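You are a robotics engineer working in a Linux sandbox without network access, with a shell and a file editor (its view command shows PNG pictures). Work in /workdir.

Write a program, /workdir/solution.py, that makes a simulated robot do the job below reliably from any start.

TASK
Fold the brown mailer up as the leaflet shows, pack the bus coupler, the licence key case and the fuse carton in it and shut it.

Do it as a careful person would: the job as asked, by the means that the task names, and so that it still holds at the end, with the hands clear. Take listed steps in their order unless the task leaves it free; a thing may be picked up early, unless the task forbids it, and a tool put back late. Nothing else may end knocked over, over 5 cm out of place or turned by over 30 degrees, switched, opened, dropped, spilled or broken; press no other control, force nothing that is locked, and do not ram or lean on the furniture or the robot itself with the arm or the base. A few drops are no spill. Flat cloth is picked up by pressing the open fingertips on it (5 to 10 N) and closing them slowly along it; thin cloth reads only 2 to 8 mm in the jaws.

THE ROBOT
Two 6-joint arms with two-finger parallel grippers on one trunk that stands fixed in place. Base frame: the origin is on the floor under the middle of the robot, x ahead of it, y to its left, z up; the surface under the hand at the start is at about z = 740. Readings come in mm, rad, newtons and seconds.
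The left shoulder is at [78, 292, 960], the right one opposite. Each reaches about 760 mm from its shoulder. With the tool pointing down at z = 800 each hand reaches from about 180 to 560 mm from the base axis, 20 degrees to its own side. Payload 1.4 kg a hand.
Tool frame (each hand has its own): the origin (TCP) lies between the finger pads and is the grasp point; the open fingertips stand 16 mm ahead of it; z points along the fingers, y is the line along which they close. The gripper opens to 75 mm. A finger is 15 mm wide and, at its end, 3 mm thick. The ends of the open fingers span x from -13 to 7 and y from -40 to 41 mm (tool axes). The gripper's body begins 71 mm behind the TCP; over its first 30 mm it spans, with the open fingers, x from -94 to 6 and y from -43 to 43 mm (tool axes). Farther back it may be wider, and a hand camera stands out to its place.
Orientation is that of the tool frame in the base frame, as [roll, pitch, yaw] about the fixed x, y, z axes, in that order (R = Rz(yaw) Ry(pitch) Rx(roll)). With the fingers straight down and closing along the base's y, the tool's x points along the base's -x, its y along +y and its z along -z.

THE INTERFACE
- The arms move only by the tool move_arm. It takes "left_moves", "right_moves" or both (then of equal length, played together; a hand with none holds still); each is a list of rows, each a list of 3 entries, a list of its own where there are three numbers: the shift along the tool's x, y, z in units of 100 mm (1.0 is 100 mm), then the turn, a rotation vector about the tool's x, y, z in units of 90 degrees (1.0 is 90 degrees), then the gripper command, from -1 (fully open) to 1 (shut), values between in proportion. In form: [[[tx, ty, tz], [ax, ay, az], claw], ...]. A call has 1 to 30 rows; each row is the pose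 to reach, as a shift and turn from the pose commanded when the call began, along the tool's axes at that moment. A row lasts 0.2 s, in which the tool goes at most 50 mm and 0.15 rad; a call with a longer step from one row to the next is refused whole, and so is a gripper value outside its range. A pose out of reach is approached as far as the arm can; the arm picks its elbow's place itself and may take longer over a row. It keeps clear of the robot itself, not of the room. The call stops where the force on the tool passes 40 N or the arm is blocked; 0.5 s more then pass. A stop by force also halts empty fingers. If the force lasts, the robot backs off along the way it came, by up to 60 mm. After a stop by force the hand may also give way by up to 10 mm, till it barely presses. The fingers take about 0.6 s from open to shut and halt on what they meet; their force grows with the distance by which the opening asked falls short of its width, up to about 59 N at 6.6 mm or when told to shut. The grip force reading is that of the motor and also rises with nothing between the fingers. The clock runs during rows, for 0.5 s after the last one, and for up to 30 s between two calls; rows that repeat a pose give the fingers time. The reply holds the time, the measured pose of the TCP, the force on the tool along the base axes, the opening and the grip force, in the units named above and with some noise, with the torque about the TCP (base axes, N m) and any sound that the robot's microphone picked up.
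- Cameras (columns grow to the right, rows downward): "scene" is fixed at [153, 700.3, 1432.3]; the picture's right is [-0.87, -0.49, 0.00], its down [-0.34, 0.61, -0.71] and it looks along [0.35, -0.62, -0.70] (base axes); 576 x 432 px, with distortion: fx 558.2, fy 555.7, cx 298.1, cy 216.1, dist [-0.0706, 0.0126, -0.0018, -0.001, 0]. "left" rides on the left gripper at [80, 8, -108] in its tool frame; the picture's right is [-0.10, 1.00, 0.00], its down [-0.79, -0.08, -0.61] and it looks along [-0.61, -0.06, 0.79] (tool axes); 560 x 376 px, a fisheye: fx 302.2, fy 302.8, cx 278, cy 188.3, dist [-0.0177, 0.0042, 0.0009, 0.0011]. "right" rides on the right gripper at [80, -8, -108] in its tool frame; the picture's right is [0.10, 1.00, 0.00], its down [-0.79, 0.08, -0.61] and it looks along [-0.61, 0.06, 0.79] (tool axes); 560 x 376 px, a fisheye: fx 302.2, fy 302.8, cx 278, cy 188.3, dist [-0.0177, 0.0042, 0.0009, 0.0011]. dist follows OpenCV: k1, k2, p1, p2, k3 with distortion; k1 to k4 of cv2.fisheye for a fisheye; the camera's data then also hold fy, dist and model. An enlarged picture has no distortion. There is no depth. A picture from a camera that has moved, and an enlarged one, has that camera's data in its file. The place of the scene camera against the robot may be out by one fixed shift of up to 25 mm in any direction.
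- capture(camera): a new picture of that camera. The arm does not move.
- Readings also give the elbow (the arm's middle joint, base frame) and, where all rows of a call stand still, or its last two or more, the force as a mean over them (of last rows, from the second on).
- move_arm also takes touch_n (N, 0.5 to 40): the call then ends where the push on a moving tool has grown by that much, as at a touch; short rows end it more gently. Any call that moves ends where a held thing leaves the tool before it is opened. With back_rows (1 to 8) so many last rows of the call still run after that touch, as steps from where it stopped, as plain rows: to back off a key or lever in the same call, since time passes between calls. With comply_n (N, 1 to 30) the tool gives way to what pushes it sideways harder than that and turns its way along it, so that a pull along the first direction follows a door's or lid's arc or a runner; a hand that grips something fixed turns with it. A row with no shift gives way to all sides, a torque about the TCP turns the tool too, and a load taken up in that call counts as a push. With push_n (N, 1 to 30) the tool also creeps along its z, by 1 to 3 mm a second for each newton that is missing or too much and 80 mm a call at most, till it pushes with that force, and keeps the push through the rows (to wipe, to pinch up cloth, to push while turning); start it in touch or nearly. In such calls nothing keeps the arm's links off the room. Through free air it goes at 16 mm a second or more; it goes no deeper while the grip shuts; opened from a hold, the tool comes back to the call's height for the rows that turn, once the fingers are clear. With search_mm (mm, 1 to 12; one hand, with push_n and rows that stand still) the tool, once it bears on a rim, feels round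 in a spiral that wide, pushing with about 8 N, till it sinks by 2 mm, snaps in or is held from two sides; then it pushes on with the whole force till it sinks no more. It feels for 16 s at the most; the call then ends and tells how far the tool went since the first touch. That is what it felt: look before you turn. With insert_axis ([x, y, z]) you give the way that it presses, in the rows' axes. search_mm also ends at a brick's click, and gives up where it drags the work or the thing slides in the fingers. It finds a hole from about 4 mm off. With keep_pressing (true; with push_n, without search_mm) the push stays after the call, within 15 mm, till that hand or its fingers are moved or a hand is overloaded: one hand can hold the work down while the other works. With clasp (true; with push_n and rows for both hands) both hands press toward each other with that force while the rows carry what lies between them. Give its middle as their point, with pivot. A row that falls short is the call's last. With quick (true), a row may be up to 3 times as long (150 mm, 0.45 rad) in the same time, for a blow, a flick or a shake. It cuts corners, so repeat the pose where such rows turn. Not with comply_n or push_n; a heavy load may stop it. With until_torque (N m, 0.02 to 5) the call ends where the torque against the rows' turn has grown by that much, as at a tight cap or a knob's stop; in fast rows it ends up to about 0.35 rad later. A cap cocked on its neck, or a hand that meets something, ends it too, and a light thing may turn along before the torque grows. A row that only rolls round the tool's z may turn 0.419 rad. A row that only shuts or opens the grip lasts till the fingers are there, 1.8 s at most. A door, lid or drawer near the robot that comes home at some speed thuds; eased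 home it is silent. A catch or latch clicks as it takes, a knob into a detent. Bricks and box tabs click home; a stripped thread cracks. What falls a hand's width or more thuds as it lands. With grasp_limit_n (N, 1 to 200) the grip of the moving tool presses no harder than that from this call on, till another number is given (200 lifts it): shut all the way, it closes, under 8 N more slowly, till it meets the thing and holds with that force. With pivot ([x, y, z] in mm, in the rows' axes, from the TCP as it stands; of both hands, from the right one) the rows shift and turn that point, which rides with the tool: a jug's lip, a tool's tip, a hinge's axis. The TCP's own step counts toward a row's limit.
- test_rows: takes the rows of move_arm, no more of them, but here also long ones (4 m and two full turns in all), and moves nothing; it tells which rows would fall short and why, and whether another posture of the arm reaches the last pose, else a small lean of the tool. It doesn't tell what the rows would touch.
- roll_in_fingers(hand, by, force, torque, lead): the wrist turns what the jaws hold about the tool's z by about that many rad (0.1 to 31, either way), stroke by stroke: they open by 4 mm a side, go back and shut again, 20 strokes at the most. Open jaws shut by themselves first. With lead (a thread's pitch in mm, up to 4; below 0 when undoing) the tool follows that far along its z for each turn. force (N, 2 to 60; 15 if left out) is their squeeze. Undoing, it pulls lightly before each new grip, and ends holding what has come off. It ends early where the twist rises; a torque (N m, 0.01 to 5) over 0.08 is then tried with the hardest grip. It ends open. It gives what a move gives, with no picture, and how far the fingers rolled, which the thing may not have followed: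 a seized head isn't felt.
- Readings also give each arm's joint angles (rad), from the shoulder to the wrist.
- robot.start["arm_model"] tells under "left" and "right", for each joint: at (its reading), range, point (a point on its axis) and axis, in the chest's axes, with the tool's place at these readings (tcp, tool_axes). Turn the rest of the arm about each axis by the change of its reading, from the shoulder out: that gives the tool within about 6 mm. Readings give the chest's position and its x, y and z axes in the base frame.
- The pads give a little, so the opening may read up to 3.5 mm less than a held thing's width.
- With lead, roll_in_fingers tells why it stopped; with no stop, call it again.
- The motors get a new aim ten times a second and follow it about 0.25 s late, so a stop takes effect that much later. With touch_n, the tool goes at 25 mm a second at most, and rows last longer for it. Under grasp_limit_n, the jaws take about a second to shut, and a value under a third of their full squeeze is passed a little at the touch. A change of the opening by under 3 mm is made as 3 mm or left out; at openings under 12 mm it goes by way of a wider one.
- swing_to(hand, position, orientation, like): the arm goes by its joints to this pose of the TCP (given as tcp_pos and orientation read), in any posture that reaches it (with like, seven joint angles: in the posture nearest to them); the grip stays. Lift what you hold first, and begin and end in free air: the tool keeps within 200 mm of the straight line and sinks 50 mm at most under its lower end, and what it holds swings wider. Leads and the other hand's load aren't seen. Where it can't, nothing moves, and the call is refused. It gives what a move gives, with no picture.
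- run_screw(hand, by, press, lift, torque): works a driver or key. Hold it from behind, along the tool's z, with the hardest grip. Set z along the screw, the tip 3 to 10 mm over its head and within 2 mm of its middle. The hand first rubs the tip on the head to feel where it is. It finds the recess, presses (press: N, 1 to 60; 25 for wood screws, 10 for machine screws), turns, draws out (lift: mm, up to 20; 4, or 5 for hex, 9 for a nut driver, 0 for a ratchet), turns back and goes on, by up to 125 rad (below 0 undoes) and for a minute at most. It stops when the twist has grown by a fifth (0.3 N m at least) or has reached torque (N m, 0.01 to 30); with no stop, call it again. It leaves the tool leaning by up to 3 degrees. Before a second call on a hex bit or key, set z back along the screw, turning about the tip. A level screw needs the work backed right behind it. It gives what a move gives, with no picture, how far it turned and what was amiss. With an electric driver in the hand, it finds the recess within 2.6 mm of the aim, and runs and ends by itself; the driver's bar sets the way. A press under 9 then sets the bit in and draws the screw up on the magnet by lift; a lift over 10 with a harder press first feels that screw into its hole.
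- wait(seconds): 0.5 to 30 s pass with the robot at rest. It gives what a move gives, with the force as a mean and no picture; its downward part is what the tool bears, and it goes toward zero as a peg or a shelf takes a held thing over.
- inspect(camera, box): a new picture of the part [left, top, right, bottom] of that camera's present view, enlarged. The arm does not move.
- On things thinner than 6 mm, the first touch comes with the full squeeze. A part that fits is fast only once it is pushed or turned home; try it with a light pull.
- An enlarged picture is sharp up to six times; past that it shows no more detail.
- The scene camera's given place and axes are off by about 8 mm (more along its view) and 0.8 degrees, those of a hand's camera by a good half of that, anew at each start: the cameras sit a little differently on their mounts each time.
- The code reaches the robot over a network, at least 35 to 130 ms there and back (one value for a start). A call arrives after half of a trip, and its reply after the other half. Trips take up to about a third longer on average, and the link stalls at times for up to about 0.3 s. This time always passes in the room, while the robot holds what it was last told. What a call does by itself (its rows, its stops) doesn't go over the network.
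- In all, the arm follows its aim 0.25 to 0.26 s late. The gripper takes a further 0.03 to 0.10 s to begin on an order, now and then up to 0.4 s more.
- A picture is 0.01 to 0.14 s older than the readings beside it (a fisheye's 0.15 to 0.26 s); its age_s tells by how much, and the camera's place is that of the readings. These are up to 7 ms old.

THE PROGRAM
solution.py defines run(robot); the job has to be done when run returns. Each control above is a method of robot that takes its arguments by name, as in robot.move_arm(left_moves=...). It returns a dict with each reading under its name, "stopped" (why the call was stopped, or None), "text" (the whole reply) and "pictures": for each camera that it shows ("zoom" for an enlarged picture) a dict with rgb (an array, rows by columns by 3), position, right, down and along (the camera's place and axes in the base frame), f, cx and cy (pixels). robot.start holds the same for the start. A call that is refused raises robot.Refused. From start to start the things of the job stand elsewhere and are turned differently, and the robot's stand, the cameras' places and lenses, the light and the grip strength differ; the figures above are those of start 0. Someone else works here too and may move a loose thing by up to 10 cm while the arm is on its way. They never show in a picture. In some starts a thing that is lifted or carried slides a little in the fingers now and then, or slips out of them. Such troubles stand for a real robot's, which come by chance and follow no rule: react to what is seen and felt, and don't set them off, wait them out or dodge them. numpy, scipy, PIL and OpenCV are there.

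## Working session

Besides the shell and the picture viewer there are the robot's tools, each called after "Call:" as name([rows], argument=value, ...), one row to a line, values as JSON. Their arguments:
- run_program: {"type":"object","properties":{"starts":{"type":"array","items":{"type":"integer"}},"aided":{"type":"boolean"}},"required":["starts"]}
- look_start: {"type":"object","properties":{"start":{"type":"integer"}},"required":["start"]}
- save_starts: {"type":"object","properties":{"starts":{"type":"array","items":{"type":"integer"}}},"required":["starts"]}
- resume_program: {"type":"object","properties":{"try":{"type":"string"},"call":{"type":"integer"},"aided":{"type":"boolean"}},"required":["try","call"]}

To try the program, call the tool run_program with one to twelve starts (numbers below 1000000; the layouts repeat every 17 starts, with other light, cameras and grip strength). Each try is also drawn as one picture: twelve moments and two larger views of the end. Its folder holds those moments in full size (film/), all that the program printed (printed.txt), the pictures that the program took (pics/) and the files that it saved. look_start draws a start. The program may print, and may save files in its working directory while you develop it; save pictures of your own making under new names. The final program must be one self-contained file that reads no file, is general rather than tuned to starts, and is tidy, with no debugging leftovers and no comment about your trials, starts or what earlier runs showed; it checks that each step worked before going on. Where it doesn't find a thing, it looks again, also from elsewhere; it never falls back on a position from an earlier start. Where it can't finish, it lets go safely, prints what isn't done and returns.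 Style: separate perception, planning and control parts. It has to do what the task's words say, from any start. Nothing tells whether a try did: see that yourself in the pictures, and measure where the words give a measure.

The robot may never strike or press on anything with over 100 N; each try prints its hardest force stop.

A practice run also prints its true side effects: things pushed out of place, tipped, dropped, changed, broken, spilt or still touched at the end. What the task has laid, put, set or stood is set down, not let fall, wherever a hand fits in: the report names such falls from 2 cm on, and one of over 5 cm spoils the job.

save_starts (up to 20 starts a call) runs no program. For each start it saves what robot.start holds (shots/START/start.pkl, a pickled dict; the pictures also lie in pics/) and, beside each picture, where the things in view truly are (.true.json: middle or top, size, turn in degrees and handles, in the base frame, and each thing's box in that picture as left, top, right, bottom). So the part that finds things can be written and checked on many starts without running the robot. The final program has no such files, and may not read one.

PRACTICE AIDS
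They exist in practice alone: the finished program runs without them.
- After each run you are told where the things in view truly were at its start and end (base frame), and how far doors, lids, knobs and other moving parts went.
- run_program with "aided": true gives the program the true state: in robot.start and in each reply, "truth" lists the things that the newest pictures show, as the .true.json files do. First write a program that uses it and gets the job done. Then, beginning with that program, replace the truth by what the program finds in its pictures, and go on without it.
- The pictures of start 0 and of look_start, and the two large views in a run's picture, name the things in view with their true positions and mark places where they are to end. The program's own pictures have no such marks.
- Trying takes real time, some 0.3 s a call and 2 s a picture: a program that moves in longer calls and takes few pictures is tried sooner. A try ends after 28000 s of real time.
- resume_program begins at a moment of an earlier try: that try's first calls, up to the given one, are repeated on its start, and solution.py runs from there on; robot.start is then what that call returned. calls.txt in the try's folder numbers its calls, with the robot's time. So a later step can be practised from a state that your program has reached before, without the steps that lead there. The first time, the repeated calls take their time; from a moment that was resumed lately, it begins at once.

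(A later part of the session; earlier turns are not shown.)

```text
truly, at the start (base frame, mm): brown mailer middle [407.0, 117.0, 741.0], turned -96.0 degrees; bus coupler middle [555.0, -187.0, 748.0], turned 165.0 degrees; brown mailer inside top [411.0, 117.0, 743.0], turned -96.0 degrees; licence key case middle [351.0, -192.0, 748.0], turned -108.0 degrees; fuse carton middle [566.0, 302.0, 748.0], turned -129.0 degrees; earplugs middle [302.0, -460.0, 762.0], turned -90.0 degrees; brown mailer left front ear middle [333.0, 233.0, 741.0], turned to -0.0 degrees (shut 90.0, open 0.0); brown mailer front wall middle [321.0, 126.0, 741.0], turned to 0.0 degrees (shut 90.0, open 0.0); brown mailer left outer wall middle [419.0, 240.0, 741.0], turned to -0.0 degrees (shut 90.0, open 0.0); brown mailer left wall top middle [423.0, 279.0, 741.0], turned to -0.0 degrees (shut 90.0, open 0.0); brown mailer left inner wall middle [427.0, 317.0, 741.0], turned to -0.0 degrees (shut 90.0, open 0.0); brown mailer left back ear middle [503.0, 216.0, 741.0], turned to 0.0 degrees (shut 90.0, open 0.0); brown mailer back wall middle [494.0, 108.0, 741.0], turned to -0.0 degrees (shut 90.0, open 0.0); brown mailer right front ear middle [312.0, 18.0, 741.0], turned to -0.0 degrees (shut 90.0, open 0.0); folded blue t-shirt middle [495.0, -412.0, 771.0], turned -89.0 degrees; brown mailer right outer wall middle [395.0, -6.0, 741.0], turned to -0.0 degrees (shut 90.0, open 0.0)
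truly, at the end (base frame, mm): brown mailer middle [411.0, 10.0, 741.0], turned -87.0 degrees; bus coupler middle [436.0, 5.0, 751.0], turned -86.0 degrees; brown mailer inside top [415.0, 10.0, 743.0], turned -87.0 degrees; licence key case middle [403.0, 13.0, 762.0], turned -86.0 degrees; fuse carton middle [373.0, 1.0, 763.0], turned 93.0 degrees; earplugs middle [302.0, -460.0, 762.0], turned -90.0 degrees; brown mailer left wall top middle [407.0, 95.0, 813.0], turned to 89.1 degrees (shut 90.0, open 0.0); folded blue t-shirt middle [495.0, -412.0, 771.0], turned -89.0 degrees; brown mailer left front ear middle [378.0, 94.0, 776.0], turned to 89.5 degrees (shut 90.0, open 0.0); brown mailer left outer wall middle [407.0, 99.0, 777.0], turned to 89.6 degrees (shut 90.0, open 0.0); folded blue t-shirt middle [498.0, -408.0, 750.0], turned -91.0 degrees; brown mailer right wall top middle [416.0, -75.0, 813.0], turned to 87.3 degrees (shut 90.0, open 0.0); brown mailer left inner wall middle [407.0, 91.0, 778.0], turned to 90.3 degrees (shut 90.0, open 0.0); brown mailer left lid wing middle [410.0, 87.0, 784.0], turned to 89.8 degrees (shut 90.0, open 0.0); brown mailer right outer wall middle [416.0, -78.0, 777.0], turned to 89.6 degrees (shut 90.0, open 0.0); brown mailer right inner wall middle [416.0, -71.0, 778.0], turned to 92.1 degrees (shut 90.0, open 0.0)
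truly, parts that move: brown mailer left front ear turns from 90 (shut) to 0 (open) degrees: -0 at the start, -11.6 to 150.5 on the way, 89.5 at the end; brown mailer front wall turns from 90 (shut) to 0 (open) degrees: 0 at the start, 0 to 140.7 on the way, 89.3 at the end; brown mailer left outer wall turns from 90 (shut) to 0 (open) degrees: -0 at the start, -0 to 90.3 on the way, 89.6 at the end; brown mailer left wall top turns from 90 (shut) to 0 (open) degrees: -0 at the start, -0 to 92.9 on the way, 89.1 at the end; brown mailer left inner wall turns from 90 (shut) to 0 (open) degrees: -0 at the start, -0 to 112.9 on the way, 90.3 at the end; brown mailer left back ear turns from 90 (shut) to 0 (open) degrees: 0 at the start, -23.8 to 152.2 on the way, 89.5 at the end; brown mailer back wall turns from 90 (shut) to 0 (open) degrees: -0 at the start, -0 to 145.2 on the way, 91.1 at the end; brown mailer right front ear turns from 90 (shut) to 0 (open) degrees: -0 at the start, -11.6 to 149.9 on the way, 89.5 at the end

start 65: the program ran to its end; ended at 1046 s after 472 calls; force stops 0; side effects: none; picture: runs/086_start65/film.png
truly, at the start (base frame, mm): brown mailer middle [437.0, -77.0, 741.0], turned -55.0 degrees; bus coupler middle [336.0, -365.0, 748.0], turned 114.0 degrees; brown mailer inside top [440.0, -74.0, 743.0], turned -55.0 degrees; licence key case middle [458.0, -339.0, 748.0], turned -165.0 degrees; fuse carton middle [471.0, 195.0, 748.0], turned -151.0 degrees; brown mailer left inner wall middle [321.0, 87.0, 741.0], turned to -0.0 degrees (shut 90.0, open 0.0); brown mailer left wall top middle [343.0, 56.0, 741.0], turned to -0.0 degrees (shut 90.0, open 0.0); brown mailer left outer wall middle [366.0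, 25.0, 741.0], turned to -0.0 degrees (shut 90.0, open 0.0); brown mailer left front ear middle [305.0, -38.0, 741.0], turned to -0.0 degrees (shut 90.0, open 0.0); brown mailer left back ear middle [445.0, 61.0, 741.0], turned to 0.0 degrees (shut 90.0, open 0.0); brown mailer left lid wing middle [518.0, 106.0, 741.0], turned to 0.0 degrees (shut 90.0, open 0.0); brown mailer front wall middle [366.0, -127.0, 741.0], turned to 0.0 degrees (shut 90.0, open 0.0); brown mailer back wall middle [508.0, -27.0, 741.0], turned to -0.0 degrees (shut 90.0, open 0.0); brown mailer right front ear middle [429.0, -214.0, 741.0], turned to -0.0 degrees (shut 90.0, open 0.0); brown mailer lid middle [578.0, 22.0, 741.0], turned to -0.0 degrees (shut 90.0, open 0.0); brown mailer right outer wall middle [508.0, -178.0, 741.0], turned to -0.0 degrees (shut 90.0, open 0.0)
truly, at the end (base frame, mm): brown mailer middle [426.0, -14.0, 741.0], turned -115.0 degrees; licence key case middle [429.0, -16.0, 767.0], turned -111.0 degrees; fuse carton middle [433.0, -9.0, 783.0], turned 67.0 degrees; brown mailer right wall top middle [390.0, -91.0, 813.0], turned to 90.1 degrees (shut 90.0, open 0.0); brown mailer right outer wall middle [388.0, -94.0, 777.0], turned to 89.6 degrees (shut 90.0, open 0.0); brown mailer right inner wall middle [391.0, -88.0, 778.0], turned to 89.3 degrees (shut 90.0, open 0.0); brown mailer right lid wing middle [395.0, -84.0, 784.0], turned to 91.8 degrees (shut 90.0, open 0.0); earplugs middle [302.0, -610.0, 762.0], turned -90.0 degrees; brown mailer left wall top middle [462.0, 63.0, 813.0], turned to 86.5 degrees (shut 90.0, open 0.0); brown mailer left outer wall middle [463.0, 66.0, 777.0], turned to 89.6 degrees (shut 90.0, open 0.0); folded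 blue t-shirt middle [495.0, -562.0, 771.0], turned -89.0 degrees; brown mailer left inner wall middle [460.0, 60.0, 778.0], turned to 92.9 degrees (shut 90.0, open 0.0); brown mailer left lid wing middle [461.0, 55.0, 784.0], turned to 89.2 degrees (shut 90.0, open 0.0); brown mailer lid middle [426.0, -14.0, 810.0], turned to 91.6 degrees (shut 90.0, open 0.0); brown mailer front wall middle [379.0, 8.0, 777.0], turned to 89.3 degrees (shut 90.0, open 0.0); brown mailer tuck flap middle [381.0, 7.0, 776.0], turned to 88.1 degrees (shut 90.0, open 0.0)
truly, parts that move: brown mailer left inner wall turns from 90 (shut) to 0 (open) degrees: -0 at the start, -0 to 113.1 on the way, 92.9 at the end; brown mailer left wall top turns from 90 (shut) to 0 (open) degrees: -0 at the start, -0 to 92.2 on the way, 86.5 at the end; brown mailer left outer wall turns from 90 (shut) to 0 (open) degrees: -0 at the start, -0 to 90.3 on the way, 89.6 at the end; brown mailer left front ear turns from 90 (shut) to 0 (open) degrees: -0 at the start, -10.4 to 150.4 on the way, 89.5 at the end; brown mailer left back ear turns from 90 (shut) to 0 (open) degrees: 0 at the start, -24.2 to 151.3 on the way, 89.5 at the end; brown mailer left lid wing turns from 90 (shut) to 0 (open) degrees: 0 at the start, -0.3 to 155.1 on the way, 89.2 at the end; brown mailer front wall turns from 90 (shut) to 0 (open) degrees: 0 at the start, 0 to 140.1 on the way, 89.3 at the end; brown mailer back wall turns from 90 (shut) to 0 (open) degrees: -0 at the start, -0 to 145.4 on the way, 91.1 at the end

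start 66: the program ran to its end; ended at 1070 s after 509 calls; force stops 0; side effects: none; picture: runs/086_start66/film.png
truly, at the start (base frame, mm): brown mailer middle [450.0, -11.0, 741.0], turned -78.0 degrees; bus coupler middle [613.0, -157.0, 748.0], turned 20.0 degrees; brown mailer inside top [454.0, -10.0, 743.0], turned -78.0 degrees; licence key case middle [655.0, -274.0, 748.0], turned -55.0 degrees; fuse carton middle [491.0, 379.0, 748.0], turned 33.0 degrees; brown mailer left front ear middle [344.0, 76.0, 741.0], turned to -0.0 degrees (shut 90.0, open 0.0); brown mailer left wall top middle [416.0, 148.0, 741.0], turned to -0.0 degrees (shut 90.0, open 0.0); brown mailer left outer wall middle [424.0, 111.0, 741.0], turned to -0.0 degrees (shut 90.0, open 0.0); brown mailer left inner wall middle [408.0, 186.0, 741.0], turned to -0.0 degrees (shut 90.0, open 0.0); brown mailer front wall middle [366.0, -29.0, 741.0], turned to 0.0 degrees (shut 90.0, open 0.0); earplugs middle [402.0, -510.0, 762.0], turned -90.0 degrees; brown mailer left back ear middle [511.0, 113.0, 741.0], turned to 0.0 degrees (shut 90.0, open 0.0); brown mailer back wall middle [536.0, 8.0, 741.0], turned to -0.0 degrees (shut 90.0, open 0.0); brown mailer right front ear middle [390.0, -134.0, 741.0], turned to -0.0 degrees (shut 90.0, open 0.0); brown mailer left lid wing middle [596.0, 127.0, 741.0], turned to 0.0 degrees (shut 90.0, open 0.0); brown mailer right outer wall middle [477.0, -132.0, 741.0], turned to -0.0 degrees (shut 90.0, open 0.0)
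truly, at the end (base frame, mm): brown mailer middle [398.0, -6.0, 741.0], turned -90.0 degrees; brown mailer inside top [402.0, -6.0, 743.0], turned -90.0 degrees; licence key case middle [401.0, -9.0, 767.0], turned 91.0 degrees; fuse carton middle [402.0, -11.0, 783.0], turned -90.0 degrees; earplugs middle [402.0, -510.0, 762.0], turned -90.0 degrees; brown mailer right wall top middle [398.0, -91.0, 813.0], turned to 90.1 degrees (shut 90.0, open 0.0); brown mailer left wall top middle [398.0, 79.0, 813.0], turned to 88.9 degrees (shut 90.0, open 0.0); brown mailer right outer wall middle [398.0, -95.0, 777.0], turned to 89.6 degrees (shut 90.0, open 0.0); brown mailer left front ear middle [369.0, 79.0, 776.0], turned to 89.5 degrees (shut 90.0, open 0.0); brown mailer right inner wall middle [398.0, -87.0, 778.0], turned to 89.3 degrees (shut 90.0, open 0.0); brown mailer right lid wing middle [400.0, -83.0, 784.0], turned to 90.8 degrees (shut 90.0, open 0.0); brown mailer left outer wall middle [398.0, 83.0, 777.0], turned to 89.6 degrees (shut 90.0, open 0.0); brown mailer left inner wall middle [398.0, 75.0, 778.0], turned to 90.5 degrees (shut 90.0, open 0.0); brown mailer left lid wing middle [400.0, 70.0, 784.0], turned to 92.0 degrees (shut 90.0, open 0.0); brown mailer lid middle [398.0, -6.0, 810.0], turned to 91.6 degrees (shut 90.0, open 0.0); brown mailer front wall middle [346.0, -6.0, 777.0], turned to 89.3 degrees (shut 90.0, open 0.0)
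truly, parts that move: brown mailer left front ear turns from 90 (shut) to 0 (open) degrees: -0 at the start, -8.8 to 156.5 on the way, 89.5 at the end; brown mailer left wall top turns from 90 (shut) to 0 (open) degrees: -0 at the start, -0 to 93.1 on the way, 88.9 at the end; brown mailer left outer wall turns from 90 (shut) to 0 (open) degrees: -0 at the start, -0.6 to 90.3 on the way, 89.6 at the end; brown mailer left inner wall turns from 90 (shut) to 0 (open) degrees: -0 at the start, -0 to 111.2 on the way, 90.5 at the end; brown mailer front wall turns from 90 (shut) to 0 (open) degrees: 0 at the start, 0 to 139.3 on the way, 89.3 at the end; brown mailer left back ear turns from 90 (shut) to 0 (open) degrees: 0 at the start, -23.6 to 150.4 on the way, 89.5 at the end; brown mailer back wall turns from 90 (shut) to 0 (open) degrees: -0 at the start, -0 to 145.1 on the way, 91.1 at the end; brown mailer right front ear turns from 90 (shut) to 0 (open) degrees: -0 at the start, -8.8 to 154.4 on the way, 89.5 at the end

start 67: the program ran to its end; ended at 1415 s after 659 calls; force stops 3, the hardest at 40 N; side effects: none; picture: runs/086_start67/film.png
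truly, at the start (base frame, mm): brown mailer middle [294.0, -49.0, 741.0], turned -112.0 degrees; bus coupler middle [287.0, -300.0, 748.0], turned 95.0 degrees; brown mailer inside top [297.0, -50.0, 743.0], turned -112.0 degrees; licence key case middle [456.0, -303.0, 748.0], turned 50.0 degrees; fuse carton middle [599.0, 262.0, 748.0], turned -145.0 degrees; brown mailer left outer wall middle [341.0, 66.0, 741.0], turned to -0.0 degrees (shut 90.0, open 0.0); brown mailer right back ear middle [332.0, -181.0, 741.0], turned to 0.0 degrees (shut 90.0, open 0.0); brown mailer left wall top middle [356.0, 102.0, 741.0], turned to -0.0 degrees (shut 90.0, open 0.0); brown mailer left front ear middle [256.0, 84.0, 741.0], turned to -0.0 degrees (shut 90.0, open 0.0); brown mailer left inner wall middle [370.0, 137.0, 741.0], turned to -0.0 degrees (shut 90.0, open 0.0); brown mailer right lid wing middle [413.0, -209.0, 741.0], turned to 0.0 degrees (shut 90.0, open 0.0); brown mailer right outer wall middle [246.0, -163.0, 741.0], turned to -0.0 degrees (shut 90.0, open 0.0); brown mailer right wall top middle [231.0, -199.0, 741.0], turned to -0.0 degrees (shut 90.0, open 0.0); brown mailer right inner wall middle [217.0, -234.0, 741.0], turned to -0.0 degrees (shut 90.0, open 0.0); brown mailer left back ear middle [414.0, 18.0, 741.0], turned to 0.0 degrees (shut 90.0, open 0.0); brown mailer back wall middle [374.0, -82.0, 741.0], turned to -0.0 degrees (shut 90.0, open 0.0)
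truly, at the end (base frame, mm): brown mailer middle [375.0, 2.0, 741.0], turned -86.0 degrees; brown mailer inside top [379.0, 2.0, 743.0], turned -86.0 degrees; licence key case middle [379.0, -2.0, 767.0], turned -83.0 degrees; fuse carton middle [383.0, 1.0, 783.0], turned 97.0 degrees; brown mailer left wall top middle [370.0, 87.0, 813.0], turned to 88.8 degrees (shut 90.0, open 0.0); brown mailer right wall top middle [380.0, -83.0, 813.0], turned to 87.3 degrees (shut 90.0, open 0.0); earplugs middle [252.0, -560.0, 762.0], turned -90.0 degrees; folded blue t-shirt middle [445.0, -512.0, 771.0], turned -89.0 degrees; brown mailer left outer wall middle [369.0, 90.0, 777.0], turned to 89.6 degrees (shut 90.0, open 0.0); brown mailer right outer wall middle [380.0, -87.0, 777.0], turned to 89.6 degrees (shut 90.0, open 0.0); brown mailer right lid wing middle [382.0, -75.0, 784.0], turned to 89.2 degrees (shut 90.0, open 0.0); brown mailer right inner wall middle [380.0, -80.0, 778.0], turned to 92.1 degrees (shut 90.0, open 0.0); brown mailer left inner wall middle [370.0, 83.0, 778.0], turned to 90.7 degrees (shut 90.0, open 0.0); brown mailer left lid wing middle [372.0, 79.0, 784.0], turned to 89.9 degrees (shut 90.0, open 0.0); folded blue t-shirt middle [448.0, -508.0, 750.0], turned -91.0 degrees; brown mailer right back ear middle [408.0, -81.0, 775.0], turned to 89.5 degrees (shut 90.0, open 0.0)
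truly, parts that move: brown mailer left outer wall turns from 90 (shut) to 0 (open) degrees: -0 at the start, -0 to 90.3 on the way, 89.6 at the end; brown mailer right back ear turns from 90 (shut) to 0 (open) degrees: 0 at the start, -26 to 145.6 on the way, 89.5 at the end; brown mailer left wall top turns from 90 (shut) to 0 (open) degrees: -0 at the start, -0 to 93.1 on the way, 88.8 at the end; brown mailer left front ear turns from 90 (shut) to 0 (open) degrees: -0 at the start, -9.2 to 153.5 on the way, 89.5 at the end; brown mailer left inner wall turns from 90 (shut) to 0 (open) degrees: -0 at the start, -0.1 to 111.4 on the way, 90.7 at the end; brown mailer right lid wing turns from 90 (shut) to 0 (open) degrees: 0 at the start, 0 to 151.3 on the way, 89.2 at the end; brown mailer right outer wall turns from 90 (shut) to 0 (open) degrees: -0 at the start, -0 to 90.1 on the way, 89.6 at the end; brown mailer right wall top turns from 90 (shut) to 0 (open) degrees: -0 at the start, -0 to 89.8 on the way, 87.3 at the end
```

```bash
cd /workdir; ls; wc -l src/*; tail -30 runs/086_start57/out.txt | cut -c1-220; echo ------; tail -30 runs/086_start60/out.txt | cut -c1-220
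```

```text
bak
dev
pics
runs
shots
solution.py
src
start0
tmp
  117 src/a_base.py
  118 src/b_arm.py
  162 src/c_mailer.py
  368 src/d_vision.py
  341 src/e_plan.py
  136 src/f_control.py
  682 src/g_job.py
   23 src/h_main.py
 1947 total
layout 6
gauge [14.1 -1.3  0.3]
[14, 2, 2, 2, 2] Route(via=(360.3, 39.5, 24.0 deg), sideways=(390.0, 10.0, 90.0 deg), ahead=(395.0, 0.0, 0.0 deg)) {'bus coupler': (303.0, -290.0, 14.0 deg), 'licence key case': (620.0, -221.0, 34.0 deg), 'fuse carton': 
== make_room 123 t=233
obs 147 r 379,8,88 e-1,-0,-1 B85/86 F0/0 L3/-0
obs 170 r 379,12,88 e-1,-2,-0 B72/71 F81/83 L-3/-0
obs 183 r 396,-8,0 e-2,-4,-0 B72/75 F88/87 L7/-0
== raise_ends 183 t=386
obs 203 r 396,-5,0 e-1,-2,-0 B64/64 F88/87 L-1/-0 rbe86/85 rfe88/90
obs 231 l 395,-4,0 e-1,0,-0 B65/64 F89/88 L-3/-0 lbe90/88 lfe89/92
== turn_in_ears 231 t=512
FAULT fold_side 231
>> 238 Letting go of the left outer fold: the jaws missed the front wall
let_go 238 the jaws missed the front wall
obs 250 l 396,-5,0 e-1,-1,-0 B65/64 F84/83 L-2/-0 lo2/0 lt-11/-0 li-3/-0
obs 265 l 394,-5,1 e-2,-1,-1 B88/87 F90/88 L-2/-0
obs 288 l 399,-11,-1 e-1,-2,-1 B87/86 F88/88 L-2/-0 lo87/90 lt98/91 li90/88
obs 319 r 402,-7,-1 e-1,-3,-1 B87/86 F88/87 L-2/-0 ro90/90 rt89/91 ri89/88
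== roll_sides 319 t=709
FAULT put_in 331
>> 335 Starting with the bus coupler again: left the tool (fault)
let_go 335 left the tool (fault)
obs 347 r 402,-7,-1 e-1,-2,-1 B87/86 F88/87 L-1/-0
FAIL 357 <run_path>.Failure: the bus coupler was not found [('script', 2117), ('stages', 2059), ('pack_things', 1917), ('pack', 1767), ('find_things', 1338)]
------
layout 9
gauge [-5.7  1.4 -0. ]
[14, 2, 2, 2] Route(via=(398.0, 154.1, 27.8 deg), sideways=(390.0, 10.0, 90.0 deg), ahead=(395.0, 0.0, 0.0 deg)) {'bus coupler': (284.0, -260.0, -38.0 deg), 'licence key case': (618.0, -219.0, 14.0 deg), 'fuse carton': (
== make_room 101 t=197
obs 125 r 382,19,88 e-0,0,0 B84/85 F1/0 L4/-0
obs 148 r 382,22,88 e-0,0,-0 B70/71 F80/82 L0/-0
obs 161 r 395,-2,0 e-2,-2,-1 B71/73 F89/88 L6/-0
== raise_ends 161 t=349
obs 181 r 396,0,0 e-0,-0,-1 B63/63 F88/88 L0/-0 rbe90/88 rfe89/89
obs 209 l 397,0,0 e-1,-0,-1 B66/65 F89/88 L-3/-0 lbe90/88 lfe89/92
== turn_in_ears 209 t=475
obs 220 l 397,-1,0 e-1,-1,-1 B87/86 F89/88 L-1/-0
obs 243 l 403,-6,-1 e-1,-1,-0 B86/85 F88/87 L-2/-0 lo87/90 lt98/92 li89/88
obs 274 r 405,0,-0 e-1,-0,-0 B86/86 F89/88 L-1/-0 ro90/90 rt99/90 ri86/89
== roll_sides 274 t=627
FAULT put_in 286
obs 300 r 431,-25,-4 e-1,-2,-0 B85/84 F89/88 L-2/-1
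obs 312 r 403,2,-0 e-2,1,-0 B86/84 F87/87 L-1/-1
obs 338 r 404,1,-0 e-1,-0,-0 B85/84 F88/87 L-2/-1
obs 370 l 404,0,-0 e-1,-1,-0 B85/84 F88/87 L-2/-1
[ 25.4 -37.   11. ] [ 9.3  4.9 26. ] [ 1.3 41.9 25. ]
== pack_things 370 t=800
obs 410 r 398,3,-1 e-1,-1,-1 B87/86 F88/87 L1/1 rw96/91 T69/69
obs 432 l 397,3,-1 e-1,-1,-0 B91/90 F89/88 L0/1 lw95/91
== fold_flaps 432 t=937
obs 467 r 398,4,0 e-0,-0,-1 B93/91 F90/90 L83/83 T96/96
== shut 467 t=999
```

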